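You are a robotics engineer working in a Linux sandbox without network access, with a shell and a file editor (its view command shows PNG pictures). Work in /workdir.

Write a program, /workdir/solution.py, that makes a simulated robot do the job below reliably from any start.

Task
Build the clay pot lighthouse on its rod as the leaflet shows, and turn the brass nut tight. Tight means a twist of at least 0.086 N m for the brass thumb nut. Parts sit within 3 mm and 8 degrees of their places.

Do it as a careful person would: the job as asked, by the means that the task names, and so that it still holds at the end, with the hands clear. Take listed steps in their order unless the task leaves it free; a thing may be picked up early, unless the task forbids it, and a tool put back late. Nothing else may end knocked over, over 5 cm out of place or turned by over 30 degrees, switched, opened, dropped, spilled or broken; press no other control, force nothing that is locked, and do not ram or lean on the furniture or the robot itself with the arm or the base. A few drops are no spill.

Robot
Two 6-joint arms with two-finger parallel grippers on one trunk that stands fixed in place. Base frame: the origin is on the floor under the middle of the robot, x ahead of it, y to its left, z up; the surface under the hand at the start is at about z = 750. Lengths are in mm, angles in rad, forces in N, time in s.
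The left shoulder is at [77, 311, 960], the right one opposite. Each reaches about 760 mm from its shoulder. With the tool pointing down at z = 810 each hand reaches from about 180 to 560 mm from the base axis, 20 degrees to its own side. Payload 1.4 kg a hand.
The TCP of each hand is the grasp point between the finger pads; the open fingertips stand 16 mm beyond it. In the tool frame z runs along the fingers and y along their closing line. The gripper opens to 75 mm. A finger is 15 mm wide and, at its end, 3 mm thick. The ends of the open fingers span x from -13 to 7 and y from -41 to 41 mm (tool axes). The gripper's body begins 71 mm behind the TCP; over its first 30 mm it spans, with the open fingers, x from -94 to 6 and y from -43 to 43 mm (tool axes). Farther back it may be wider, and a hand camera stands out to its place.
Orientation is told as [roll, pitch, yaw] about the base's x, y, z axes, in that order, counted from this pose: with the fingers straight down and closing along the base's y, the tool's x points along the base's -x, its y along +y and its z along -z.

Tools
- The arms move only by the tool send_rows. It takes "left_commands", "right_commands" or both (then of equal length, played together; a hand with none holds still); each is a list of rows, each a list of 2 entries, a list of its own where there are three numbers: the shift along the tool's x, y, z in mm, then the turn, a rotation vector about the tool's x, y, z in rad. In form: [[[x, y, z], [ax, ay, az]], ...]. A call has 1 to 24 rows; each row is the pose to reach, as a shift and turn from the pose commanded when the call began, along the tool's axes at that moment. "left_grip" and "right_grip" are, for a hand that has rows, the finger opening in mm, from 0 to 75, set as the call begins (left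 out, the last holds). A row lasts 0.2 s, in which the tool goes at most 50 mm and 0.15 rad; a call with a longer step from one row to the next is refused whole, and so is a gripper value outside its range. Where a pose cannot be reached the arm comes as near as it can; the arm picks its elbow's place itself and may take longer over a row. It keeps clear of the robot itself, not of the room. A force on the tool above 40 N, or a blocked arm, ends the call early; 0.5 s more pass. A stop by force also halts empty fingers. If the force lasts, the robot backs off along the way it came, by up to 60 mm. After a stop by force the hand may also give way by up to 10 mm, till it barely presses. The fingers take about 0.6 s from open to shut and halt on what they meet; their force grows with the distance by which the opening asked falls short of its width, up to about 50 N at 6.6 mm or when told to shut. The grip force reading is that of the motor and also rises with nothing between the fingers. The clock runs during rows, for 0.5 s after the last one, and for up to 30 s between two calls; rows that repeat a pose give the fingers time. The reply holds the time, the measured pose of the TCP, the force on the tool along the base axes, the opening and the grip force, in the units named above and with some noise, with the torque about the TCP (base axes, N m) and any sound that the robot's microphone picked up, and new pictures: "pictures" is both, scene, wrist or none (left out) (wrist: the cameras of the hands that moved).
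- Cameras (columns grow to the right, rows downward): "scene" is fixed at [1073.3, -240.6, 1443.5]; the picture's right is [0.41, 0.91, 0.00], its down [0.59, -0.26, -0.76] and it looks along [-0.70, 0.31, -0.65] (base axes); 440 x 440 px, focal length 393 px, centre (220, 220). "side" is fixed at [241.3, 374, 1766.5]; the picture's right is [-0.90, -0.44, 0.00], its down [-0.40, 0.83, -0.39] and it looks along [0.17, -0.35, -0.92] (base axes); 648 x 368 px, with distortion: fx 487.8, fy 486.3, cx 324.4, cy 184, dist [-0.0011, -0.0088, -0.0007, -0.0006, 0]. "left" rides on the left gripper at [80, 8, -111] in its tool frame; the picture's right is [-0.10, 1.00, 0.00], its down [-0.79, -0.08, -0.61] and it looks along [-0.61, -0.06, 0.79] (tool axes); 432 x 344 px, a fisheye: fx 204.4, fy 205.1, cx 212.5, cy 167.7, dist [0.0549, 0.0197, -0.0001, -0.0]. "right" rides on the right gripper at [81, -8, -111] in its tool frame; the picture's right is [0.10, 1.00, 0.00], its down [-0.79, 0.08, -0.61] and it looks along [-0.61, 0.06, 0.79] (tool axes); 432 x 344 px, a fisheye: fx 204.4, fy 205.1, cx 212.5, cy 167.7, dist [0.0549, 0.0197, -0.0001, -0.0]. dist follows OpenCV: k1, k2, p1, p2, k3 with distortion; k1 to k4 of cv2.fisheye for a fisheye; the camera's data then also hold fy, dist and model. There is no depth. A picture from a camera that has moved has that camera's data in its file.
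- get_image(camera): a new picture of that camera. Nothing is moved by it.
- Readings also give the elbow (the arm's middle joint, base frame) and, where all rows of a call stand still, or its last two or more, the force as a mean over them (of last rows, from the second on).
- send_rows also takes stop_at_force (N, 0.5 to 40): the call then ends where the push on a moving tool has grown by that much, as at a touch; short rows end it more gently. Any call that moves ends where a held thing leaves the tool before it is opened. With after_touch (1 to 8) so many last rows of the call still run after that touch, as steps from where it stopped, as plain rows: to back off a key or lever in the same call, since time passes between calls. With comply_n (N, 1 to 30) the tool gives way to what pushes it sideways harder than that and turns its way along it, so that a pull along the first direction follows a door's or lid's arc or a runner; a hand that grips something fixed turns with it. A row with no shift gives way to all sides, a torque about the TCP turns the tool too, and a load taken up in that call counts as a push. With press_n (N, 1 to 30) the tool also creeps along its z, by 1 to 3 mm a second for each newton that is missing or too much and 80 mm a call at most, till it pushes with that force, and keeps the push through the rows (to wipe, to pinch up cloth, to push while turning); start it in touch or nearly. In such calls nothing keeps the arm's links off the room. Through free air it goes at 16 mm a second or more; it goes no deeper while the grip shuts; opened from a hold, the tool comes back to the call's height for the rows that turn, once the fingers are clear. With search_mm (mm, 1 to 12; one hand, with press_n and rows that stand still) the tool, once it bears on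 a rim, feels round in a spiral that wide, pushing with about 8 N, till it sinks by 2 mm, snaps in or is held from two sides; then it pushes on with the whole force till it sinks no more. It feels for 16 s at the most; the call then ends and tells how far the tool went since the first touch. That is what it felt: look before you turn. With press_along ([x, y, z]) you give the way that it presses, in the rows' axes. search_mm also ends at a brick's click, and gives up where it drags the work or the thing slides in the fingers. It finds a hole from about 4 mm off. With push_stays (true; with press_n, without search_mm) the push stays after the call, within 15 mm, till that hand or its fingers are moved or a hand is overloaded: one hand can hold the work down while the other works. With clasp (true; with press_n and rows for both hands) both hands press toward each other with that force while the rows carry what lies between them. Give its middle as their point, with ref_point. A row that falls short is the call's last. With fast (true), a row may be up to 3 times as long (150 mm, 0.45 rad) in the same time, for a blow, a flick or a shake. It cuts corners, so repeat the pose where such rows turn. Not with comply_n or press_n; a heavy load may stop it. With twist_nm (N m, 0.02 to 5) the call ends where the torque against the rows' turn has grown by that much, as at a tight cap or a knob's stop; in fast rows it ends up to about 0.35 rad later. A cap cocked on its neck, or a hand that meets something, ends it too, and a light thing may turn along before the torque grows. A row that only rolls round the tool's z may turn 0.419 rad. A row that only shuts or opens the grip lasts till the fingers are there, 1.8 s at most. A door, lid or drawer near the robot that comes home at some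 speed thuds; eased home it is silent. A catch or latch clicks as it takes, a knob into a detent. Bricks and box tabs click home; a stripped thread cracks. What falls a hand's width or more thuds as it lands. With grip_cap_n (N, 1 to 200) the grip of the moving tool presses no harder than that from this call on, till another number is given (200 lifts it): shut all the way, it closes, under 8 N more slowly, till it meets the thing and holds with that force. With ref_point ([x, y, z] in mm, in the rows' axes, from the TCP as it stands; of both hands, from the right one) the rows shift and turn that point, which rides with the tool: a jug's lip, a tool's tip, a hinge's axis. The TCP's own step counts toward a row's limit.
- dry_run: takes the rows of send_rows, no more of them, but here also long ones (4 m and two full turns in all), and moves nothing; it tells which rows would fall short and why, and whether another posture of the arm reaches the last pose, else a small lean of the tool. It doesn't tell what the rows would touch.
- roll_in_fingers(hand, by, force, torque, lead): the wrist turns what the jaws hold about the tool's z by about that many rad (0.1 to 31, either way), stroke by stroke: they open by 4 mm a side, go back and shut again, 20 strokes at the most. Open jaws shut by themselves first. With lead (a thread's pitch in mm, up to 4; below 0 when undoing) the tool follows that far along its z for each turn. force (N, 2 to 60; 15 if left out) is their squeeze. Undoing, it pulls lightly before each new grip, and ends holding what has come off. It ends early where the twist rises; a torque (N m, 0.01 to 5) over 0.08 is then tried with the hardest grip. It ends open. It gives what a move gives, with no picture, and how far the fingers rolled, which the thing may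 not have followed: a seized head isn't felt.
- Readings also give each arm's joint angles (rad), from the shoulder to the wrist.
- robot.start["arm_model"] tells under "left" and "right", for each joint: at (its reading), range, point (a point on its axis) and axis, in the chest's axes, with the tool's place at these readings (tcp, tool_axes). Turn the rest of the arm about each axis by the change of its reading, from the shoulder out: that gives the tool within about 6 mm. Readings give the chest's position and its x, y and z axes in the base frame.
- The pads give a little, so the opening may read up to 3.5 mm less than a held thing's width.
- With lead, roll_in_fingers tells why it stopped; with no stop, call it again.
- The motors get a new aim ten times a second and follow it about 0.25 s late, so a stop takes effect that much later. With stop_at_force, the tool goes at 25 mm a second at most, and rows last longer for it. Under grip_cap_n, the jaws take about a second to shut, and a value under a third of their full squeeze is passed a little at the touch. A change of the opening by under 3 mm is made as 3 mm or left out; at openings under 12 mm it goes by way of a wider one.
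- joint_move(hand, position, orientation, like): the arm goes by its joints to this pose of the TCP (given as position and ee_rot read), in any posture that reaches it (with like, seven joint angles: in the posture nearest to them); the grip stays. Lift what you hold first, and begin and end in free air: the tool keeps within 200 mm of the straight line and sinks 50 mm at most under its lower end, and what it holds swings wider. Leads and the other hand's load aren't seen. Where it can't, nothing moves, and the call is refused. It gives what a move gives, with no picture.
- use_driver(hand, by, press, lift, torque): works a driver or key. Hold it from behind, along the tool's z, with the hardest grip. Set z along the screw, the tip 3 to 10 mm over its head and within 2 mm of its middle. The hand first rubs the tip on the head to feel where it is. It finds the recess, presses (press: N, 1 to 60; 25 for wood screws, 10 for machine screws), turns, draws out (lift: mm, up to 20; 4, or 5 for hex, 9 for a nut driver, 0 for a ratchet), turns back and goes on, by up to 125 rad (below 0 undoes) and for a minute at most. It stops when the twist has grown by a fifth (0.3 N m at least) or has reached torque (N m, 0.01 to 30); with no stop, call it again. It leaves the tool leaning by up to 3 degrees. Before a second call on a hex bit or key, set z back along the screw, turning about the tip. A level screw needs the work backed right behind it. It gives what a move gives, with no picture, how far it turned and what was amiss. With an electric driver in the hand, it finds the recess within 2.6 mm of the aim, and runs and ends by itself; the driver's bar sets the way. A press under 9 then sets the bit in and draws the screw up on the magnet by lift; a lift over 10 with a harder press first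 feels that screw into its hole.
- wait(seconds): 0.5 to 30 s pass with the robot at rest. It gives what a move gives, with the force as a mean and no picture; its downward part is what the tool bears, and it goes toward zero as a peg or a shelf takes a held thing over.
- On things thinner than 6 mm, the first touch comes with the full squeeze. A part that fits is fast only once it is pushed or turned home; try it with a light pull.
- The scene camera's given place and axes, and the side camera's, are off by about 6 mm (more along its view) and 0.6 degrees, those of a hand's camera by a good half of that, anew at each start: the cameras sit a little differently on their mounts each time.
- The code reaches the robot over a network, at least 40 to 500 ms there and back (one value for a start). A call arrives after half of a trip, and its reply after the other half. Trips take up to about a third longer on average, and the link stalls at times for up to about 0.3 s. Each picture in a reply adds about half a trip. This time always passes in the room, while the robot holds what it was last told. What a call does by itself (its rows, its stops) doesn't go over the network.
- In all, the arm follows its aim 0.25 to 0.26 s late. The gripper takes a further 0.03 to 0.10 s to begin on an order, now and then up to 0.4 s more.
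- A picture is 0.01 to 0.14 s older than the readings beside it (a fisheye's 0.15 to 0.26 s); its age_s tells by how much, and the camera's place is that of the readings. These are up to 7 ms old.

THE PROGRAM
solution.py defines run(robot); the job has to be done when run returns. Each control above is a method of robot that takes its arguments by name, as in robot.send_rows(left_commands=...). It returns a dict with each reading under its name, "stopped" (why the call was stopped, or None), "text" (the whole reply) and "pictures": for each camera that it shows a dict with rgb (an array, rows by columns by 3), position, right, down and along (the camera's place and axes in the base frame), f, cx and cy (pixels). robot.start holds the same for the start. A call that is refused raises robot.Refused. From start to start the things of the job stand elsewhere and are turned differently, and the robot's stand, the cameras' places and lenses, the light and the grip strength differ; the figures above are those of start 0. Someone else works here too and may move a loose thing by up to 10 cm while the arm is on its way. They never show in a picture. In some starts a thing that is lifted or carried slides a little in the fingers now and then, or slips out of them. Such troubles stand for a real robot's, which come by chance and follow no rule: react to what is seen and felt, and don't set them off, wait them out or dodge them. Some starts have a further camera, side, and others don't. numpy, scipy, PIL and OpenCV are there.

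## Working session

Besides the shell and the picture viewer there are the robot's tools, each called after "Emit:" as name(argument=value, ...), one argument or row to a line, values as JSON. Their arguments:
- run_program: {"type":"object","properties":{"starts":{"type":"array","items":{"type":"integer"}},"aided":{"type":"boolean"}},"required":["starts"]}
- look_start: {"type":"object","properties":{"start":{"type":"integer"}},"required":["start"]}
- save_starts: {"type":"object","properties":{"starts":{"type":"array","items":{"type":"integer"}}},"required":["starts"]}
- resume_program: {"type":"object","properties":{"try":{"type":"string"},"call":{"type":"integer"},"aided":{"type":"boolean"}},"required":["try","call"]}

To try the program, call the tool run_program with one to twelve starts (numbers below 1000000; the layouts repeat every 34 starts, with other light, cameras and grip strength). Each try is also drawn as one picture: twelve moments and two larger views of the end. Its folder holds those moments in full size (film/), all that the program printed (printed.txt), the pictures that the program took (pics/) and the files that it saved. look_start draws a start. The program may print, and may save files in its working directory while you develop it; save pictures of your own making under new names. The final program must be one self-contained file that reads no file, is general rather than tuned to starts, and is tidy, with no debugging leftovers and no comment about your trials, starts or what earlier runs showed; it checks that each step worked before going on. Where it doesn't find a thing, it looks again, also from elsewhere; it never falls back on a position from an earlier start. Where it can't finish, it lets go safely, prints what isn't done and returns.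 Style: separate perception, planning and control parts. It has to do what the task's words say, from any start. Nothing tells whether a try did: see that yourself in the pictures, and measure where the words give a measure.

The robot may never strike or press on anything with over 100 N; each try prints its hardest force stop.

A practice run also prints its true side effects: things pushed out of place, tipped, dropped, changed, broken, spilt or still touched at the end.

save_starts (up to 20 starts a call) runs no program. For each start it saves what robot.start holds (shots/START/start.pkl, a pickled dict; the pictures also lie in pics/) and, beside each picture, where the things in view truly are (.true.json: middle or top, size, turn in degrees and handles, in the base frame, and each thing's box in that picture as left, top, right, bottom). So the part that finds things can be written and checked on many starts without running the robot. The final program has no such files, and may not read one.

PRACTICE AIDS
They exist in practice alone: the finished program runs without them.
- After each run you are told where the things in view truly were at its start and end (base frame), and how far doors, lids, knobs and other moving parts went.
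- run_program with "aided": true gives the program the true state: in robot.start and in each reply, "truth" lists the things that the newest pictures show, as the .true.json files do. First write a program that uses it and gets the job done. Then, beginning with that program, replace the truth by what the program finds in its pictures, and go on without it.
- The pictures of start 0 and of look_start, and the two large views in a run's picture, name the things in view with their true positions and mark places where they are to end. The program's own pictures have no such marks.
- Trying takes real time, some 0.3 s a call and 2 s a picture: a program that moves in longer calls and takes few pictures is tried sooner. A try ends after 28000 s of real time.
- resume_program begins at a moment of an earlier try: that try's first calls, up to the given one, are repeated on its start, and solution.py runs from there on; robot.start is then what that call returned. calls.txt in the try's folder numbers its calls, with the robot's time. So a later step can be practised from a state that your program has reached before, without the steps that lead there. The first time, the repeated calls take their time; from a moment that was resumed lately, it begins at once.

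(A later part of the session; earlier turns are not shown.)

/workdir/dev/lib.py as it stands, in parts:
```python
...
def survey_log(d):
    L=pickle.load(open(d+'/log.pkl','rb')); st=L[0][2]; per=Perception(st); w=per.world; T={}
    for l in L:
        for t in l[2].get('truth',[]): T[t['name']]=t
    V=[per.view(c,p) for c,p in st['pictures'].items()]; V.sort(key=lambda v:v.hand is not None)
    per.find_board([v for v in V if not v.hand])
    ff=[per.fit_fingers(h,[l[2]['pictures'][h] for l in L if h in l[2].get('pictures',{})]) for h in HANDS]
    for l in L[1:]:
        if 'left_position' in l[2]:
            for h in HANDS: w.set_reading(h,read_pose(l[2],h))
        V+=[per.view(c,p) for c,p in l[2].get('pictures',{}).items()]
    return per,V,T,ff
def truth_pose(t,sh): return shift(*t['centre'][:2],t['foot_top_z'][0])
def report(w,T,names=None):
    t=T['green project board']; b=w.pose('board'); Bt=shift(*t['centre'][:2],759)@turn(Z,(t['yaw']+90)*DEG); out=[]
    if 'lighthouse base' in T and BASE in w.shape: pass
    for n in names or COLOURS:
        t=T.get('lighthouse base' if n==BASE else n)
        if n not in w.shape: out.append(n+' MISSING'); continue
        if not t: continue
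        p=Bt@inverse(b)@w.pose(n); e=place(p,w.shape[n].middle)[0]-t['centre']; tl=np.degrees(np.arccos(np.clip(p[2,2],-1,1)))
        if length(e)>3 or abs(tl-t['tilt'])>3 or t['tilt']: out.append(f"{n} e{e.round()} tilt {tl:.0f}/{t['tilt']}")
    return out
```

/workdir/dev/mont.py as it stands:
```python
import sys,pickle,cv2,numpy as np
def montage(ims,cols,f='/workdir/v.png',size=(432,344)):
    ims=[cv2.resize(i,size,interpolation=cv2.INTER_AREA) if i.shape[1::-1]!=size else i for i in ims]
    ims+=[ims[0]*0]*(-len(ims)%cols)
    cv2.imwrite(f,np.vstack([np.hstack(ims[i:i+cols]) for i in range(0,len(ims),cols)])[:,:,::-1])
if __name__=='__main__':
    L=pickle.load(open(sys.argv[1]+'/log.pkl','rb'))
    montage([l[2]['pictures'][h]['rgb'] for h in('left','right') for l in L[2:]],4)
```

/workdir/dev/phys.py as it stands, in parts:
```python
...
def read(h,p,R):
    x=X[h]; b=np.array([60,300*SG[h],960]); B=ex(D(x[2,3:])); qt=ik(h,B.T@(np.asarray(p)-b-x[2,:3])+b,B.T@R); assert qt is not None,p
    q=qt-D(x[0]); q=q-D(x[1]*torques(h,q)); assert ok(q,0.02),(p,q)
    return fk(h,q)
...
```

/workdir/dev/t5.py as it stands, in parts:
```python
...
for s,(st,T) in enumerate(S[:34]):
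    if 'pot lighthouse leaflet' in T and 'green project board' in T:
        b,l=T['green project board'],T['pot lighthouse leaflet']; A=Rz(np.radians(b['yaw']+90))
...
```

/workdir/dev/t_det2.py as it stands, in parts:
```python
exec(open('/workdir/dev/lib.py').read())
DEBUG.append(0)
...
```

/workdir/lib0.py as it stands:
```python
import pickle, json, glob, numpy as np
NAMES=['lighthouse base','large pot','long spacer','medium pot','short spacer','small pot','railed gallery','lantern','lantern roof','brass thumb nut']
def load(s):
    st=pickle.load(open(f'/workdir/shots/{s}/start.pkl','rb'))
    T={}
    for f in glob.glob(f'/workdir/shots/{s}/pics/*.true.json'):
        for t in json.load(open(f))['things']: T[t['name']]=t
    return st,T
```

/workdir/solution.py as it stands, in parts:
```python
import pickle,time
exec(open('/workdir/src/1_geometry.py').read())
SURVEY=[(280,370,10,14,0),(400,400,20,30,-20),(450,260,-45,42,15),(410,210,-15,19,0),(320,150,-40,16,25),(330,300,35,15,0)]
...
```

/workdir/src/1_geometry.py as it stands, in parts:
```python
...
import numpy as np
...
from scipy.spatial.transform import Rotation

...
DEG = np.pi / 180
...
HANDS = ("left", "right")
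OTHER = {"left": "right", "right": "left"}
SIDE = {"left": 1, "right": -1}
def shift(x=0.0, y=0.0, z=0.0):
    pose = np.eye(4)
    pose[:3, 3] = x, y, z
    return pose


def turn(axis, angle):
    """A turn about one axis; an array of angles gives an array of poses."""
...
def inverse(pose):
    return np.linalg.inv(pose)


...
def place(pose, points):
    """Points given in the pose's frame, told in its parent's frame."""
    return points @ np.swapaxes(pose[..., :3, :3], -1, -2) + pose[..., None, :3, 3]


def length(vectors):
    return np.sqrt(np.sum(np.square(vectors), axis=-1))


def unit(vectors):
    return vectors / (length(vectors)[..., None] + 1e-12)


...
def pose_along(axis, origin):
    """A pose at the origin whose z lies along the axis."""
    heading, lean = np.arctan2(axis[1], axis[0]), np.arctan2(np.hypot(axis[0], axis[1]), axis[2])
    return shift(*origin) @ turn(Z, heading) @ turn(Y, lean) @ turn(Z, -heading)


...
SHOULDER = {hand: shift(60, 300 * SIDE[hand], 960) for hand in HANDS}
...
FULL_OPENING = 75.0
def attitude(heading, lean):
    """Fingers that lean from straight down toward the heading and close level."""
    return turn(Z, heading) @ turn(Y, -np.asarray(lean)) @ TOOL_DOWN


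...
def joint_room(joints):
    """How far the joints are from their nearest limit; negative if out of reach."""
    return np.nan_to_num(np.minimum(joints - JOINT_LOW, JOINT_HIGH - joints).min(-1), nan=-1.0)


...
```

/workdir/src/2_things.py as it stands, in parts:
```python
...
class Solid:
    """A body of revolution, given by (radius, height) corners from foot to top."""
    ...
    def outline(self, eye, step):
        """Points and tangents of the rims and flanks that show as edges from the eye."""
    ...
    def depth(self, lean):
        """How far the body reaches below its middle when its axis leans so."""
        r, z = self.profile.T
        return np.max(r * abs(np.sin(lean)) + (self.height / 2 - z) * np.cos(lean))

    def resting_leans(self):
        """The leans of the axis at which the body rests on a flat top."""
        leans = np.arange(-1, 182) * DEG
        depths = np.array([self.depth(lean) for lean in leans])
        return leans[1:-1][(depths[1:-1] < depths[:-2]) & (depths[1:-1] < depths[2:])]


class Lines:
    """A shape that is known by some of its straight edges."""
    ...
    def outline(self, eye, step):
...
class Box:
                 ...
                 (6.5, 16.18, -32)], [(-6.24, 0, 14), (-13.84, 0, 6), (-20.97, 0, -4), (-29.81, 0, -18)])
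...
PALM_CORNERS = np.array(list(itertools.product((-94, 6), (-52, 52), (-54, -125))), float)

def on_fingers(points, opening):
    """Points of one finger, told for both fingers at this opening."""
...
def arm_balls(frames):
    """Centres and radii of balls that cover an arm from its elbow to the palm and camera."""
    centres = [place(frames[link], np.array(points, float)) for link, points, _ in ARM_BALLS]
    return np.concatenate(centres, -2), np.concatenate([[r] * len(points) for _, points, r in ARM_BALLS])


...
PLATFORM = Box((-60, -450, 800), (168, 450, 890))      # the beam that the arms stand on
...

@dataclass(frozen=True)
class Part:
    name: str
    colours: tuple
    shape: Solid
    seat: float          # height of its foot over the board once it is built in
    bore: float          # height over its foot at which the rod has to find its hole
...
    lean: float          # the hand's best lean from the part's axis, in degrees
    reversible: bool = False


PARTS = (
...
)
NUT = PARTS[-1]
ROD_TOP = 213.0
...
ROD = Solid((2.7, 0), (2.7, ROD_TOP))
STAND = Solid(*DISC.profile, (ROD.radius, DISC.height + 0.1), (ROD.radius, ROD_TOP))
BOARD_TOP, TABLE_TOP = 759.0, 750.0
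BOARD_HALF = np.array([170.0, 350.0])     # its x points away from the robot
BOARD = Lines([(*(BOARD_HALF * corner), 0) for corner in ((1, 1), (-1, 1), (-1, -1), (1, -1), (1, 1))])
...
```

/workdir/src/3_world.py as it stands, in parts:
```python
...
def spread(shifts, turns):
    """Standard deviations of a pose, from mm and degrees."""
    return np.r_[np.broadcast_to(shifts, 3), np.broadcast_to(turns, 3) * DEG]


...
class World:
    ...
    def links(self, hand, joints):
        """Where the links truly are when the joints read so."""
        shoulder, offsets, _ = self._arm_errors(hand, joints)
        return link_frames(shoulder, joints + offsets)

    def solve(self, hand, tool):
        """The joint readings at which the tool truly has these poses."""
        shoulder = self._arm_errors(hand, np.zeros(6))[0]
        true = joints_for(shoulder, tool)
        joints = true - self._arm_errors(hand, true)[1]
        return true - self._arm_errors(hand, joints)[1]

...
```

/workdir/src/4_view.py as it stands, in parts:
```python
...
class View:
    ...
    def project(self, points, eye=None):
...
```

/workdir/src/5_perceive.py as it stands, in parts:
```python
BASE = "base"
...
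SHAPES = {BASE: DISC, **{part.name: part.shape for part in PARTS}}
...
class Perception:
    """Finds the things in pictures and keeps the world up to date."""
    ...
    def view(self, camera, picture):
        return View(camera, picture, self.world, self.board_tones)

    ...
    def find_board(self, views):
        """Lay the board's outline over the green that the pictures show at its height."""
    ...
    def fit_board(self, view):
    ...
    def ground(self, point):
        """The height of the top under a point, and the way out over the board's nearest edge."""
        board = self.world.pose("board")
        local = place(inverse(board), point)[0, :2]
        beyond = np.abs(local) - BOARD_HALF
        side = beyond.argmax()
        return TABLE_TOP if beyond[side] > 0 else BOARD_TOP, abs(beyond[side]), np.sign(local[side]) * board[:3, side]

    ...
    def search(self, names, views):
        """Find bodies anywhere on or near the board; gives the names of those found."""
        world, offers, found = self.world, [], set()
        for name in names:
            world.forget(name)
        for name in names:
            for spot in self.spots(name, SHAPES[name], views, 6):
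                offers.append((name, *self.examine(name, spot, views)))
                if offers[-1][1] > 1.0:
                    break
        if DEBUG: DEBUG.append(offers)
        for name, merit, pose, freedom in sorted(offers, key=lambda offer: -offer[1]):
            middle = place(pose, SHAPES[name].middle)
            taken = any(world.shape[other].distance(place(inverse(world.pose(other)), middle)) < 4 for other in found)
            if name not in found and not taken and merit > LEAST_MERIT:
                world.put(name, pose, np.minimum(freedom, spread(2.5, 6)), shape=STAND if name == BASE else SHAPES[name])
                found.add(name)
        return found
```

```bash
cd /workdir; python3 - <<'E'
import re
s=open('src/1_geometry.py').read()
s=s.replace("from scipy.spatial.transform import Rotation","from scipy.sparse.csgraph import dijkstra\nfrom scipy.spatial.transform import Rotation")
open('src/1_geometry.py','w').write(s)
s=open('src/2_things.py').read()
a=s.index("@dataclass(frozen=True)\nclass Part"); b=s.index("NUT = PARTS[-1]")
s=s[:a]+'''@dataclass(frozen=True)
class Part:
    name: str
    colours: tuple
    shape: Solid
    seat: float          # height of its foot over the board once it is built in
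    bore: float          # height over its foot at which the rod has to find its hole
    grip: float          # height over its foot down to which the fingers reach
    width: float         # the opening that is read while it is held there
    lean: float          # the hand's best lean from the part's axis, in degrees
    reversible: bool = False


PARTS = (
    Part("large pot", ("white", "black"), Solid((34, 0), (34, 17.6), (30.3, 18.1), (19.7, 60.5)),
         seat=16, bore=56, grip=28, width=54.6, lean=60),
    Part("long spacer", ("tan",), Solid((9.3, 0), (9.3, 41)),
         seat=76, bore=0, grip=19, width=18.3, lean=56, reversible=True),
    Part("medium pot", ("red",), Solid((28.6, 0), (28.6, 12), (25.3, 12.5), (16, 49.3)),
         seat=71, bore=45, grip=22, width=44, lean=56),
    Part("short spacer", ("brown",), Solid((9.2, 0), (9.2, 31.5)),
         seat=121, bore=0, grip=9, width=18.3, lean=44, reversible=True),
    Part("small pot", ("white",), Solid((23.1, 0), (23.1, 10.2), (21, 10.6), (13.4, 39.8)),
         seat=116, bore=36, grip=13, width=36, lean=44),
    Part("railed gallery", ("black",), Solid((25.5, 0), (25.5, 15)),
         seat=156, bore=0, grip=2.2, width=51.3, lean=36),
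    Part("lantern", ("yellow",), Solid((12.5, 0), (12.5, 25.8)),
         seat=161, bore=0, grip=11, width=24.9, lean=40, reversible=True),
    Part("lantern roof", ("red",), Solid((20.7, 0), (20.7, 6.8), (3.6, 16.8)),
         seat=187, bore=0, grip=2.0, width=40.8, lean=36),
    Part("brass thumb nut", ("brass",), Solid((11.3, 0), (11.3, 10.1), (7.7, 14.4), (2, 17.3)),
         seat=205, bore=0, grip=2.0, width=22.2, lean=36),
)
'''+s[b:]
s=s.replace('''PALM_CORNERS = ''','''FINGER_BALLS = np.array([(3.5, 1.5, 13, 3), (-5, 1.5, 13, 3), (2.5, 2.5, 0, 4), (-13, 2.5, 0, 4),
                         (1, 4.5, -15, 5.5), (-11, 4, -15, 5), (-23, 3, -15, 5), (-1, 8, -32, 8), (-17, 6, -32, 7),
                         (-33, 4, -32, 6), (-4, 12, -50, 11), (-25, 9, -50, 10), (-44, 6, -50, 8)])
PALM_CORNERS = ''')
s+='''BOARD_SLAB = Box((*-BOARD_HALF, -40), (*BOARD_HALF, 0))
# Room that is left to the leaflet on its stand and to the craft things beyond the board, in the board's frame.
SURROUNDINGS = ((Box((0, -245, 0), (220, 245, 300)), shift(BOARD_HALF[0] + 26, -60, -9) @ turn(Y, 22 * DEG)),
                (Box((105, 405, -9), (450, 900, 120)), np.eye(4)))
'''
open('src/2_things.py','w').write(s)
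s=open('src/5_perceive.py').read()
s=s.replace("self.spots(name, SHAPES[name], views, 3)","self.spots(name, SHAPES[name], views, 6)")
open('src/5_perceive.py','w').write(s)
E
cat > src/6_plan.py <<'E'


# =============================================================================
# Planning
# =============================================================================

HOVER = 55.0           # the hand looks at a part from this far before it takes it
LIFT = 45.0
TRAVEL_MARGIN = 24.0
FLIP = turn(X, np.pi)


class Space:
    """All that one arm has to keep clear of, with its fingers at one opening."""

    def __init__(self, world, hand, opening, ignore=(), other_joints=None, floor=None, fingers=True):
        self.world, self.hand, self.floor = world, hand, floor
        balls = np.vstack(on_fingers(FINGER_BALLS, opening)) if fingers else np.zeros((0, 4))
        self.tips = np.flatnonzero(balls[:, 2] >= 0)
        board = world.pose("board")
        self.to_board = inverse(board)
        self.things = [(box, inverse(board @ pose)) for box, pose in SURROUNDINGS] + [(PLATFORM, np.eye(4))]
        self.things += [(Box((-50, -50, -70), (50, 50, 50)), inverse(SHOULDER[side])) for side in HANDS]
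        for name in world.shape.keys() & SHAPES.keys() - set(ignore):
            shape, pose = SHAPES[name], world.pose(name)
            if world.parent[name] == hand:
                balls = np.vstack([balls, np.r_[place(inverse(world.pose(hand)) @ pose, shape.middle)[0], shape.extent]])
            else:
                self.things += [(shape, inverse(pose))] + [(ROD, inverse(pose))] * (name == BASE)
        self.balls, self.other = balls, None
        if other_joints is not None:
            frames = world.links(OTHER[hand], np.reshape(other_joints, (-1, 6)))
            centres, radii = arm_balls(frames)
            paw = place(frames[-1], np.array([(-8, 0, -5), (-20, 30, -38), (-20, -30, -38)], float))
            self.other = (np.concatenate([centres, paw], 1).reshape(-1, 3),
                          np.tile(np.r_[radii, 42, 32, 32], len(paw)) + 12)

    def clearance(self, joints):
        """The least distance to anything; the fingertips may come 9 mm nearer to the ground."""
        frames = self.world.links(self.hand, joints)
        centres, radii = arm_balls(frames)
        points = np.concatenate([place(frames[-1], self.balls[:, :3]), centres[..., 4:, :]], -2)
        radii = np.r_[self.balls[:, 3], radii[4:]]
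        gaps = np.minimum(points[..., 2] - (self.floor or TABLE_TOP), BOARD_SLAB.distance(place(self.to_board, points)))
        gaps[..., self.tips] += 9
        for shape, to_thing in self.things:
            gaps = np.minimum(gaps, shape.distance(place(to_thing, points)))
        if self.other is not None:
            centres, others = self.other
            squares = np.sum(points ** 2, -1)[..., None] + np.sum(centres ** 2, 1) - 2 * points @ centres.T
            gaps = np.minimum(gaps, np.min(np.sqrt(np.abs(squares)) - others, -1))
        return np.min(gaps - radii, -1)

    def cost(self, tools, wanted=14.0, least=3.0):
        """For sequences of tool poses (last axis but two): inf if unfit, else a cost for tight spots."""
        joints = self.world.solve(self.hand, tools)
        room = joint_room(joints).min(-1)
        cost = np.where(room > 0.04, np.square(np.maximum(0.3 - room, 0) / 0.12), np.inf)
        fit = np.isfinite(cost)
        if fit.any():
            gap = self.clearance(joints[fit]).min(-1)
            cost[fit] += np.where(gap > least, np.square(np.maximum(wanted - gap, 0) / 4), np.inf)
        return cost

    def route(self, start, goal):
        """Joint waypoints from start to goal: the shortest clear way over a set of spare poses."""
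        ends = self.world.links(self.hand, np.array([start, goal]))[-1]
        at_ends = self.clearance(np.array([start, goal])) - 1

        def is_clear(joints):
            tips = self.world.links(self.hand, joints)[-1][..., None, :3, 3]
            needed = np.minimum(np.min(at_ends + 0.2 * length(tips - ends[:, :3, 3]), -1), TRAVEL_MARGIN)
            return self.clearance(joints) >= needed

        spare = [shift(z=up) @ end @ shift(z=-back) for end in ends for up in (0, 50, 120, 200) for back in (0, 50, 110)]
        spare += [shift(x, y * SIDE[self.hand], z) @ attitude(heading * SIDE[self.hand] * DEG, 42 * DEG)
                  for x, y, z, heading in itertools.product((340, 430, 510), (-40, 90, 220, 350, 480), (900, 1000, 1080), (-40, 10))]
        spare = self.world.solve(self.hand, np.array(spare))
        spare = spare[joint_room(spare) > 0.06]
        nodes = np.vstack([start, goal, spare[is_clear(spare)]])
        spans = length((nodes[:, None] - nodes) * (450, 400, 330, 200, 170, 110))
        graph, checked = spans + 40, set()
        for _ in range(400):
            before = dijkstra(graph, indices=0, return_predecessors=True)[1]
            if before[1] < 0:
                break
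            way = [1]
            while way[0] != 0:
                way.insert(0, before[way[0]])
            for a, b in set(zip(way, way[1:])) - checked:
                if not is_clear(np.linspace(nodes[a], nodes[b], int(spans[a, b] / 12) + 3)).all():
                    graph[a, b] = graph[b, a] = 0
                    break
                checked.add((a, b))
            else:
                return nodes[way]
        return None


@dataclass
class Grasp:
    hand: str
    hold: np.ndarray       # the tool's pose in the part's frame
    flipped: bool          # a part with like ends is taken as standing on its other end
    cost: float
    set_down: np.ndarray = None    # where the part has to go first if this hand cannot build it in


def turned_over(part):
    return shift(z=part.shape.height) @ FLIP


def open_width(part):
    return min(part.width + 30, FULL_OPENING)


def hover_over(tool):
    """The pose from which the hand comes down on a grasp."""
    pose = tool.copy()
    pose[..., :3, 3] += HOVER * unit((0, 0, 1.6) - tool[..., :3, 2])
    return pose


def backed_off(tool, distance=60.0):
    """The pose to which the open hand draws back from the rod."""
    pose = tool.copy()
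    pose[..., :3, 3] += (0, 0, 14) - distance * unit(tool[..., :3, 2] * (1, 1, 0))
    return pose


def rod_heights(part):
    """Heights of the part's foot over the board: clear over the rod, just before it enters, and home."""
    return ROD_TOP + 20 + part.shape.extent - part.shape.height / 2, ROD_TOP + 5 - part.bore, part.seat


class Planner:
    """Chooses grasps, ways and places to look from."""

    HEADINGS = np.arange(-180, 180, 7.5) * DEG

    def __init__(self, world):
        self.world = world

    def on_rod(self, height, spin, hold):
        """The tool's pose when the part that it holds is on the rod's axis."""
        return shift(*self.world.pose(BASE)[:2, 3], BOARD_TOP + height) @ turn(Z, spin) @ hold

    def mount_poses(self, part, spin, hold):
        top, entry, seat = rod_heights(part)
        poses = [self.on_rod(height, spin, hold) for height in (top, entry, (entry + seat) / 2, seat)]
        return np.stack(poses + [backed_off(poses[-1])], -3)

    def mount_spin(self, hand, part, hold):
        """The best turn about the rod for a held part, and its cost."""
        space = Space(self.world, hand, part.width, ignore=[part.name], fingers=False)
        poses = self.mount_poses(part, self.HEADINGS, hold)
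        cost = space.cost(poses, wanted=8, least=0.5)
        # The other hand's camera judges best what this one's cannot if the two look across each other.
        ahead = unit(poses[:, 0, :2, 2])
        from_other = unit(self.world.pose(BASE)[:2, 3] - SHOULDER[OTHER[hand]][:2, 3])
        cost += 3 * np.square(np.maximum(ahead @ from_other, 0))
        if part is NUT:
            for ahead in (3, 6, 9):
                cost += 3 * np.isinf(np.roll(cost, ahead))
        return self.HEADINGS[cost.argmin()], cost.min()

    def _holds(self, part):
        """The ways to hold a part, without their spin about its axis, each with its cost."""
        for lean, back in itertools.product(np.r_[20:68:4, 72:116:8], (0, 4, 8, 11)):
            cosine, sine = np.cos(lean * DEG), np.sin(lean * DEG)
            height = part.grip + max(16 - back, 0) * max(cosine, 0) + 6.5 * sine
            cost = min(((lean - part.lean) / 9) ** 2, 4 + abs(lean - part.lean) / 15) + (back / 6) ** 2
            yield shift(z=height) @ attitude(0, lean * DEG) @ shift(z=-back), cost

    def grasps(self, part, pose):
        """For each hand and way to hold the part, the best grasp of it at this pose; cheapest first."""
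        holds, own_cost = map(np.array, zip(*self._holds(part)))
        spun, found = turn(Z, self.HEADINGS) @ holds[:, None], []
        for hand, flipped in itertools.product(HANDS, (False, True)[:1 + part.reversible]):
            tools = (pose @ turned_over(part) if flipped else pose) @ spun
            from_above = (tools[..., 2, 2] < -0.3) & (np.abs(tools[..., 2, 1]) < 0.5)
            if not from_above.any():
                continue
            chosen, cost = tools[from_above], np.full(from_above.shape, np.inf)
            stages = np.stack([chosen, hover_over(chosen), shift(z=LIFT) @ chosen], 1)
            space = Space(self.world, hand, open_width(part), ignore=[part.name])
            wrist = np.nan_to_num(self.world.solve(hand, chosen)[:, 4:])
            cost[from_above] = (space.cost(stages, least=8) + np.square(chosen[:, 2, 1] / 0.25)
                                + 0.5 * np.sum(wrist ** 2, 1))
            found += [Grasp(hand, spun[k, row.argmin()], flipped, row.min() + own_cost[k])
                      for k, row in enumerate(cost) if np.isfinite(row.min())]
        return sorted(found, key=lambda grasp: grasp.cost)

    def direct(self, part, pose):
        """The best grasp with which the part can go straight onto the rod."""
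        best = None
        for grasp in self.grasps(part, pose):
            if best and grasp.cost > best.cost:
                break
            grasp.cost += self.mount_spin(grasp.hand, part, grasp.hold)[1]
            if grasp.cost < (best.cost if best else np.inf):
                best = grasp
        return best

    def free_spots(self, part):
        """Clear places on the board, those that are handy for both arms first."""
        world = self.world
        local = [(x, y, 0) for x in np.arange(-120, 121, 30) for y in np.arange(-300, 301, 30)]
        spots = place(world.pose("board"), np.array(local, float))
        gaps = np.full(len(spots), 110.0)
        for name in world.shape.keys() & SHAPES.keys() - {part.name}:
            if world.parent[name] is None:
                gaps = np.minimum(gaps, SHAPES[name].distance(place(inverse(world.pose(name)), spots)))
        reach = np.max([length(spots[:, :2] - SHOULDER[hand][:2, 3]) for hand in HANDS], 0)
        order = np.argsort(np.maximum(reach, 480) + 3 * np.maximum(370 - spots[:, 0], 0) - 1.5 * gaps)
        return [spots[k] for k in order if gaps[k] > part.shape.extent + 30]

    def set_downs(self, hand, part, hold, spot):
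        """Poses in which a held part can be left at a spot, upright ones first."""
        space = Space(self.world, hand, open_width(part), ignore=[part.name])
        for lean in [lean for lean in part.shape.resting_leans() if lean < 2.1]:
            for heading in (np.arange(-180, 180, 30) * DEG if lean > 0 else [0]):
                poses = (shift(*spot[:2], BOARD_TOP + part.shape.depth(lean)) @ turn(Z, heading) @ turn(Y, lean)
                         @ turn(Z, self.HEADINGS) @ shift(*-part.shape.middle))
                tools = poses @ hold
                cost = space.cost(np.stack([tools, hover_over(tools), shift(z=LIFT) @ tools], 1), least=7)
                cost += np.square(tools[:, 2, 1] / 0.25)
                if np.isfinite(cost.min()):
                    yield poses[cost.argmin()], cost.min()

    def fetch(self, part):
        """A grasp that builds the part in, or else one that moves it to where that can be done."""
        pose = self.world.pose(part.name)
        best = self.direct(part, pose)
        if best and best.cost < 14:
            return best
        grasps = self.grasps(part, pose)
        firsts = [grasp for hand in HANDS for grasp in [grasp for grasp in grasps if grasp.hand == hand][:2]]
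        for spot, first in itertools.product(self.free_spots(part)[:24:3], firsts):
            for put, cost in sorted(self.set_downs(first.hand, part, first.hold, spot), key=lambda entry: entry[1])[:4]:
                second = self.direct(part, put)
                if second and first.cost + cost + second.cost + 6 < (best.cost if best else np.inf):
                    best = Grasp(first.hand, first.hold, first.flipped, first.cost + cost + second.cost + 6, put)
                    if cost + second.cost < 8:
                        return best
        return best

    def viewpoints(self, hand, target, aside, distances, heights):
        """Tool poses whose camera sees the target about so far aside of the way that the fingers point."""
        heading, distance, height = np.array(list(itertools.product(self.HEADINGS[::2], distances, heights))).T
        sight = np.arctan2(distance, height)
        lean = np.clip(sight - aside, 16 * DEG, 56 * DEG)
        tools = attitude(heading, lean)
        eyes = target + np.c_[-distance * np.cos(heading), -distance * np.sin(heading), height]
        tools[:, :3, 3] = eyes - tools[:, :3, :3] @ self.world.anchor[hand + " camera"][:3, 3]
        return tools, np.hypot(distance, height) + 400 * np.abs(sight - aside - lean)

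    def look_at(self, hand, target, floor, roll=0.0):
        """Poses from which to look down at a place, the nearest first."""
        tools, distance = self.viewpoints(hand, target, 14 * DEG, np.arange(60, 620, 40), np.arange(140, 440, 35))
        tools = tools @ turn(Z, roll)
        space = Space(self.world, hand, FULL_OPENING, floor=floor)
        cost = space.cost(tools[:, None], wanted=40, least=30) + distance / 25
        return tools[np.argsort(cost)[:np.isfinite(cost).sum()]]

    def observe_from(self, hand, busy):
        """Poses from which to watch the rod's tip while the other hand works at the busy poses."""
        world, tip = self.world, place(self.world.pose(BASE), np.array([0, 0, ROD_TOP]))[0]
        tools, distance = self.viewpoints(hand, tip, 32 * DEG, np.arange(230, 560, 40), (40, 90, 140))
        space = Space(world, hand, FULL_OPENING, other_joints=world.solve(OTHER[hand], busy))
        across = np.abs(unit(tools[:, :2, 2]) @ unit(busy[0, :2, 1]))
        cost = space.cost(tools[:, None], wanted=40, least=22) + distance / np.maximum(across, 0.2) ** 2 / 60
        return tools[np.argsort(cost)[:np.isfinite(cost).sum()]]

    def rest_poses(self, hand, busy=None):
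        """Poses on the arm's own side, out of the other hand's way."""
        tools = np.array([shift(x, y * SIDE[hand], 1060) @ attitude(heading * SIDE[hand] * DEG, 30 * DEG)
                          for x, y, heading in ((360, 380, -10), (330, 470, 10), (250, 560, 40))])
        others = None if busy is None else self.world.solve(OTHER[hand], busy)
        cost = Space(self.world, hand, FULL_OPENING, other_joints=others).cost(tools[:, None], wanted=40)
        return tools[np.argsort(cost, kind="stable")[:np.isfinite(cost).sum()]]

    def nut_sweep(self, hand, hold):
        """The widest span of turns about the rod, from its left end to its right, that the hand can make."""
        space = Space(self.world, hand, open_width(NUT), ignore=[NUT.name], fingers=False)
        tools = np.stack([self.on_rod(height, self.HEADINGS, hold) for height in (NUT.seat - 4, ROD_TOP + 16)], 1)
        joints = self.world.solve(hand, tools)
        fit = (space.cost(tools, least=12) < 3) & np.all(np.abs(np.nan_to_num(joints[..., 4])) < 1.15, 1)
        runs = [list(group) for good, group in itertools.groupby(range(len(fit)), lambda k: fit[k]) if good]
        if not runs:
            return 0.0, 0.0
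        widest = self.HEADINGS[max(runs, key=len)]
        middle, half = widest.mean(), min(np.ptp(widest) / 2, 65 * DEG)
        return middle + half, middle - half
E
cat > dev/t_plan.py <<'E'
exec(open('/workdir/dev/lib.py').read())
def true_world(s):
    st,T=load(s); per=Perception(st); w=per.world
    t=T.get('green project board') or load(s+34)[1]['green project board']
    w.put('board',shift(*t['centre'][:2],759)@turn(Z,(t['yaw']+90)*DEG),np.zeros(6),shape=BOARD)
    w.put(BASE,truth_pose(T['lighthouse base'],0),RESTING_SPREAD,shape=STAND)
    for p in PARTS:
        t=T[p.name]; c=np.array(t['centre']); lean=t['tilt']*DEG
        out=per.ground(c)[2]; pose=pose_along(out*np.sin(lean)+[0,0,np.cos(lean)],c)@shift(*-p.shape.middle)
        if not lean: pose=truth_pose(t,0)
        w.put(p.name,pose,RESTING_SPREAD,shape=p.shape)
    return per
if __name__=='__main__':
  for s in map(int,sys.argv[1:]):
    per=true_world(s); w=per.world; pl=Planner(w); t0=time.time(); line=''
    for p in PARTS:
        for k in range(2):
            g=pl.fetch(p)
            if g is None: line+=' NONE(%s)'%p.name[:9]; break
            line+=' %s%d:%.0f'%(g.hand[0],np.degrees(np.arccos(-g.hold[2,2])).round(),g.cost)
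            if g.set_down is None: break
            line+='>'; w.put(p.name,g.set_down,RESTING_SPREAD)
        if g is not None:
            sp,_=pl.mount_spin(g.hand,p,g.hold); B=pl.mount_poses(p,sp,g.hold); O=pl.observe_from(OTHER[g.hand],B)
            if not len(O): line+='!obs'
            elif abs(unit(O[0][:2,2])@unit(B[0,:2,1]))<.75: line+='~'
        w.put(p.name,w.pose(BASE)@shift(z=p.seat),RESTING_SPREAD,BASE)
    hold=shift(-3.5,0,14)@attitude(0,42*DEG)
    print(s,line,'nut',[round(-np.degrees(np.diff(pl.nut_sweep(h,hold))[0])) for h in HANDS],'%.0fs'%(time.time()-t0),flush=True)
E
(python3 dev/t_plan.py $(seq 0 16) > /tmp/a.txt 2>&1 & python3 dev/t_plan.py $(seq 17 33) > /tmp/b.txt 2>&1; wait); cat /tmp/a.txt /tmp/b.txt | cut -c1-150
```

```text
0  l60:0 l56:1 l56:1 l44:0 l44:0 r48:2 l40:0 l36:0 l40:1 nut [120, 0] 2s
1  l60:0 r56:1 r60:1 l52:7 r44:0 l36:0 l40:0 r36:0 l36:0 nut [130, 130] 2s
2  l60:1 l56:1 r56:1 NONE(short spa) r44:0 l36:0 l40:0 r36:0 l44:2 nut [130, 130] 2s
3  l60:0 r56:1 r56:1 r52:1 l44:0 l36:0 l40:0 l48:2 l36:2 nut [120, 0] 2s
4  l60:0 r56:1 r56:1 r44:0 r44:0 r36:0 l48:1 r48:2 r36:0 nut [15, 130] 2s
5  r60:0 l52:5 r60:0 r44:0 r44:0 r36:0 r40:0 r52:5 r36:0 nut [0, 105] 2s
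6  l64:1 r56:1 l60:1 NONE(short spa) r44:0 r36:0 r48:1 r36:1 r36:2 nut [0, 130] 2s
7  l60:0 l60:0 r56:1 l44:0 l44:0 l36:0 l40:0 l36:0 l44:1 nut [130, 68] 2s
8  r60:0 l56:1 l56:3 l44:0 r44:0 r36:0 NONE(lantern) r36:0 r36:0 nut [60, 130] 2s
9  l60:0 l60:0 r56:1 l44:0 r44:0 r44:1 l52:7 l36:0 l36:1 nut [120, 68] 2s
10  l60:0 l56:1 r60:0 r44:0 r48:0 r36:0 l40:0 r36:0 r36:0 nut [90, 112] 2s
11  r60:0 r56:1 l56:1 r44:0 l44:0 l44:2 l52:4 r36:0 l44:3 nut [128, 112] 2s
12  l60:1 r56:1 l56:1 l52:7 NONE(small pot) r36:1 l40:0 l36:0 r36:0 nut [130, 130] 2s
13  l60:0 NONE(long spac) r60:1 r52:6 l44:0 l36:0 l36:1 l36:0 l36:0 nut [130, 105] 2s
14  r60:0 r56:1 r56:1 l48:0 l44:0 l36:0 l112:24> l52:5 l44:1 l44:2 nut [130, 0] 2s
Traceback (most recent call last):
  File "/workdir/dev/t_plan.py", line 15, in <module>
    per=true_world(s); w=per.world; pl=Planner(w); t0=time.time(); line=''
  File "/workdir/dev/t_plan.py", line 4, in true_world
    t=T.get('green project board') or load(s+34)[1]['green project board']
                                      ~~~~^^^^^^
  File "/workdir/lib0.py", line 4, in load
    st=pickle.load(open(f'/workdir/shots/{s}/start.pkl','rb'))
                   ~~~~^^^^^^^^^^^^^^^^^^^^^^^^^^^^^^^^^^^^^^
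FileNotFoundError: [Errno 2] No such file or directory: '/workdir/shots/49/start.pkl'
17  l60:1 l60:0 l56:1 r44:6> l44:0 l44:0 l36:0 l40:0 l36:0 r80:12 nut [128, 0] 3s
18  r60:0 r60:0 r60:0 r44:0 r44:0 r36:0 NONE(lantern) r36:0 r48:2 nut [0, 120] 2s
19  l60:0 l56:1 r56:7> l56:1 NONE(short spa) l44:1 l52:6 l40:0 l36:0 l40:2 nut [120, 0] 3s
20  r60:1 r56:1 r60:0 r44:1 r44:0 r36:0 r40:0 r36:0 r36:0 nut [0, 120] 2s
21  r60:4 l56:1 r60:1 l44:0 r44:0 l52:7 r40:0 r36:0 r36:0 nut [130, 130] 2s
22  l60:1 r60:0 r60:0 l44:0 l44:0 l36:0 l40:0 l36:0 l80:12 nut [130, 0] 2s
Traceback (most recent call last):
  File "/workdir/dev/t_plan.py", line 15, in <module>
    per=true_world(s); w=per.world; pl=Planner(w); t0=time.time(); line=''
  File "/workdir/dev/t_plan.py", line 4, in true_world
    t=T.get('green project board') or load(s+34)[1]['green project board']
                                      ~~~~^^^^^^
  File "/workdir/lib0.py", line 4, in load
    st=pickle.load(open(f'/workdir/shots/{s}/start.pkl','rb'))
                   ~~~~^^^^^^^^^^^^^^^^^^^^^^^^^^^^^^^^^^^^^^
FileNotFoundError: [Errno 2] No such file or directory: '/workdir/shots/57/start.pkl'
```

```bash
cd /workdir; python3 - <<'E'
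s=open('dev/t_plan.py').read()
s=s.replace('''    t=T.get('green project board') or load(s+34)[1]['green project board']
    w.put('board',shift(*t['centre'][:2],759)@turn(Z,(t['yaw']+90)*DEG),np.zeros(6),shape=BOARD)
''','''    t=T.get('green project board')
    if t: w.put('board',shift(*t['centre'][:2],759)@turn(Z,(t['yaw']+90)*DEG),np.zeros(6),shape=BOARD)
    else:
        V=[per.view(c,p) for c,p in st['pictures'].items() if c not in HANDS]; per.find_board(V); [per.fit_board(v) for v in V]
''')
open('dev/t_plan.py','w').write(s)
E
cat > dev/t_why.py <<'E'
__name__='x'; exec(open('/workdir/dev/t_plan.py').read())
for a in sys.argv[1:]:
    s,k=map(int,a.split(':')); per=true_world(s); w=per.world; pl=Planner(w); p=PARTS[k]
    for q in PARTS[:k]: w.put(q.name,w.pose(BASE)@shift(z=q.seat),RESTING_SPREAD,BASE)
    pose=w.pose(p.name); c=place(pose,p.shape.middle)[0]; print(s,p.name,c.round(),'board',place(inverse(w.pose('board')),c)[0].round(),'axis',pose[:3,2].round(1),'grasps',len(pl.grasps(p,pose)))
    H=np.array([h for h,_ in pl._holds(p)]); sp=(turn(Z,pl.HEADINGS)@H[:,None]).reshape(-1,4,4)
    for h in HANDS:
        T=np.concatenate([pose@sp]+[pose@turned_over(p)@sp]*p.reversible); T=T[(T[:,2,2]<-.3)&(np.abs(T[:,2,1])<.5)]
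        J=w.solve(h,np.stack([T,hover_over(T),shift(z=LIFT)@T],1)); ok=joint_room(J).min(1)>.04
        if not ok.any(): print('  ',h,'no reach',(joint_room(J)[:,0]>.04).sum()); continue
        S=Space(w,h,open_width(p),ignore=[p.name]); g=S.clearance(J[ok]).min(1); b=g.argmax(); th=S.things; each=[]
        for t in [None]+th: S.things=[t] if t else []; each.append(S.clearance(J[ok][b]).min())
        print('  ',h,ok.sum(),'best',g[b].round(1),'ground',each[0].round(1),[(i,round(e)) for i,e in enumerate(each[1:]) if e<each[0]],'z',T[ok][b][:3,2].round(1))
E
python3 dev/t_why.py 2:3 6:3 8:6 12:4 13:1 18:6 19:3; python3 dev/t_plan.py 15 16 $(seq 23 33)
cat > dev/t_plat.py <<'E'
exec(open('/workdir/dev/lib.py').read())
ims=[]
for s,c in ((5,'scene'),(11,'scene'),(0,'side'),(23,'scene')):
    st,T=load(s); per=Perception(st); w=per.world; t=T.get('green project board')
    v=per.view(c,st['pictures'][c])
    if t: w.put('board',shift(*t['centre'][:2],759)@turn(Z,(t['yaw']+90)*DEG),spread((1,1,0),(0,0,.2)),shape=BOARD); per.fit_board(v)
    im=(255*(v.picture['rgb']/255)**.6).astype(np.uint8)
    for z,col in((850,(0,255,255)),(890,(255,0,255))):
        for u in v.project(Lines([(-60,-450,z),(168,-450,z),(168,450,z),(-60,450,z),(-60,-450,z)]).outline(None,14)[0]): cv2.circle(im,tuple(map(int,u.round())),0,col)
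    ims.append(im[:330,-440:])
montage(ims,4,size=(440,330))
E
python3 dev/t_plat.py
```

```text
2 short spacer [ 551. -207.  759.] board [ 186. -197.    0.] axis [1. 0. 0.] grasps 0
   left no reach 0
   right 96 best 2.8 ground 11.8 [(0, 3)] z [ 0.4  0.  -0.9]
6 short spacer [ 172. -478.  766.] board [  91. -361.    7.] axis [0. 0. 1.] grasps 0
   left no reach 0
   right 853 best -13.0 ground 9.8 [(2, -13)] z [-0.  -0.3 -0.9]
8 lantern [213. 412. 772.] board [-133.  262.   13.] axis [0. 0. 1.] grasps 0
   left 781 best 0.1 ground 21.2 [(2, 0)] z [-0.3  0.6 -0.7]
   right 49 best -14.7 ground -14.7 [] z [ 0.   0.9 -0.4]
12 small pot [209. 308. 779.] board [-155.  263.   20.] axis [0. 0. 1.] grasps 0
   left 462 best -12.8 ground 23.1 [(2, -13)] z [-0.1  0.5 -0.9]
   right 470 best 7.8 ground 19.6 [(2, 8), (14, 8)] z [-0.5  0.6 -0.6]
13 long spacer [604. 152. 767.] board [189.  12.   8.] axis [0.9 0.  0.5] grasps 0
   left 142 best 2.8 ground 21.4 [(0, 3)] z [ 0.7  0.  -0.7]
   right 6 best -4.0 ground 3.8 [(0, -4), (8, -1)] z [ 0.7  0.4 -0.6]
18 lantern [583. 358. 763.] board [125. 393.   4.] axis [0. 0. 1.] grasps 0
   left 1133 best 5.5 ground 8.6 [(1, 5)] z [ 0.1  0.8 -0.6]
   right no reach 0
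19 short spacer [ 610. -279.  759.] board [ 195. -269.    0.] axis [1. 0. 0.] grasps 0
   left no reach 0
   right 36 best -5.5 ground 11.8 [(0, -6)] z [ 0.4  0.  -0.9]
15  l60:0 r56:1 l56:1 r44:0 l44:0 l36:0 l40:0 r56:9 r44:1 nut [120, 90] 2s
16  l60:0 l60:1 r60:0 r52:1 l44:0 l36:0 l40:0 l36:0 r40:11> l36:2 nut [105, 0] 3s
23  l60:0 r56:1 l56:1 r44:0 l44:1 l36:0 l64:9 r36:0 r36:0 nut [130, 128] 2s
24  l60:0 l56:1 r60:1 r44:0 NONE(small pot) l44:2 r40:0 r36:0 r36:0 nut [128, 105] 2s
25  r60:0 l56:1 r60:0 r44:0 l44:0 l36:0 l40:0 l36:0 r44:1 nut [130, 75] 2s
26  l60:0 l56:1 r60:1 r44:0 l44:0 l36:0 r40:0 l36:0 l36:1 nut [130, 82] 2s
27  l60:0 r56:1 r60:1 r44:0 r44:0 r40:0 l40:0 r40:0 r40:0 nut [130, 90] 2s
28  l60:0 r56:1 l56:1 r44:0 l44:0 r36:0 NONE(lantern) r36:0 r32:1 nut [98, 130] 2s
29  l60:0 r56:4 r60:0 l44:0 l44:0 l36:0 r44:0 l36:0 l36:0 nut [130, 60] 2s
30  l60:0 l56:1 l56:1 r88:11 l44:1 l48:2 l40:0 l36:0 l36:2 nut [128, 0] 2s
31  l60:1 l56:2 r56:1 r44:0 r44:0 r36:0 NONE(lantern) l36:0 r36:0 nut [130, 112] 2s
32  l60:0 l72:7 r60:0 r44:0 r44:0 r36:0 l52:2 r36:1 NONE(brass thu) nut [0, 130] 2s
33  r60:0 l60:1 r60:1 r44:0 r44:0 r40:1 l52:4 l36:0 r40:0 nut [112, 90] 2s
```

View /workdir/v.png

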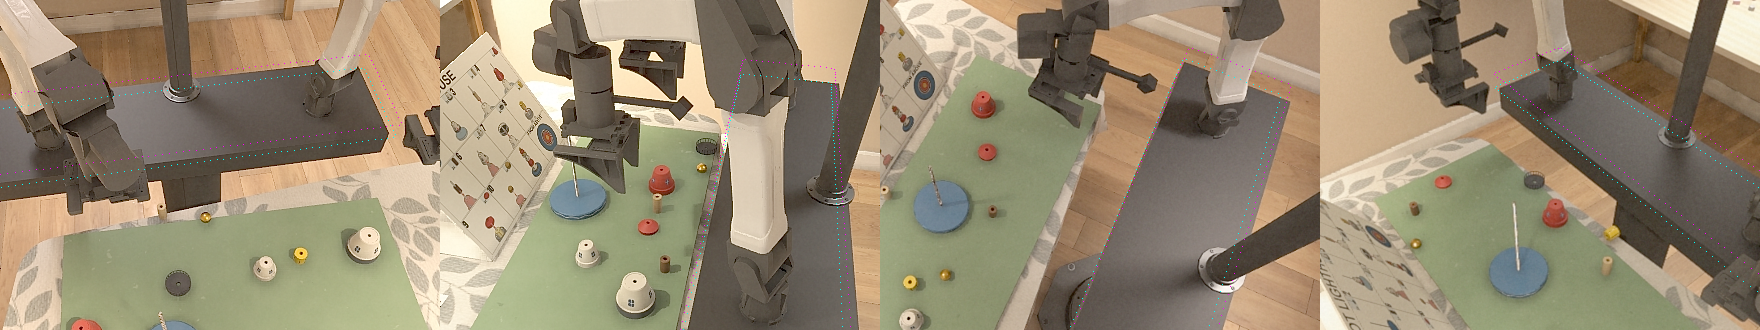

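```bash
cd /workdir; cat > dev/t_plat.py <<'E'
exec(open('/workdir/dev/lib.py').read())
from scipy.optimize import minimize
V=[];LF=[]
for s in range(34):
    st,T=load(s); t=T.get('green project board')
    if not t: continue
    per=Perception(st); w=per.world; B=shift(*t['centre'][:2],759)@turn(Z,(t['yaw']+90)*DEG); w.put('board',B,spread((1,1,0),(0,0,.2)),shape=BOARD)
    l=T.get('pot lighthouse leaflet')
    if l: LF.append(np.r_[s,place(inverse(B),np.array(l['centre']))[0],l['size'],l['yaw']-t['yaw']])
    for c in('scene','side'):
        if c in st['pictures']:
            v=per.view(c,st['pictures'][c])
            if per.fit_board(v)>.7: v.dark=((v.tones[...,0]<.26)&(v.tones[...,1]>.12)&(v.tones[...,2]<.15)).astype(np.float32)-.5; V.append(v)
def corners(p): return np.array(list(itertools.product(p[:2],(-p[2],p[2]),p[3:5])))
def f(p):
    S=0
    for v in V:
        m=np.zeros(v.dark.shape,np.uint8); cv2.fillConvexPoly(m,cv2.convexHull((v.project(corners(p))*16).astype(np.int32)),255,cv2.LINE_AA,4); S+=(m*v.dark).sum()/255
    return -S
p=np.array([-90,150,440,790,840.])
for k in range(2): p=minimize(f,p,method='Nelder-Mead',options=dict(initial_simplex=np.vstack([p,p+15*np.eye(5)]),maxfev=200)).x
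print(len(V),p)
ims=[]
for v in V[4:24:5]:
    im=(255*(v.picture['rgb']/255)**.6).astype(np.uint8)
    for z,col in((p[3],(0,255,255)),(p[4],(255,0,255))):
        for u in v.project(Lines([(p[0],-p[2],z),(p[1],-p[2],z),(p[1],p[2],z),(p[0],p[2],z),(p[0],-p[2],z)]).outline(None,14)[0]): cv2.circle(im,tuple(map(int,u.round())),0,col)
    ims.append(im[:330,-440:])
montage(ims,4,size=(440,330))
LF=np.array(LF); print(np.unique(LF[:,1:].round(),axis=0,return_counts=True))
E
python3 dev/t_plat.py | tr -s ' ' | tr '\n' ' '
```

```text
64 [-77.19 158.86 427.06 804.51 857.07] (array([[287., -54., 124., 420., 193., 265., 1.],  [289., -49., 124., 420., 193., 265., 0.],  [294., -85., 124., 420., 193., 265., -2.],  [294., -32., 124., 420., 193., 265., 0.],  [295., -86., 124., 420., 193., 265., -2.],  [295., -53., 124., 420., 193., 265., -1.],  [297., -59., 124., 420., 193., 265., 0.],  [298., -46., 124., 420., 193., 265., 0.],  [300., -40., 124., 420., 193., 265., 0.],  [304., -56., 124., 420., 193., 265., -1.]]), array([1, 1, 1, 1, 1, 1, 1, 1, 5, 1])) 
```

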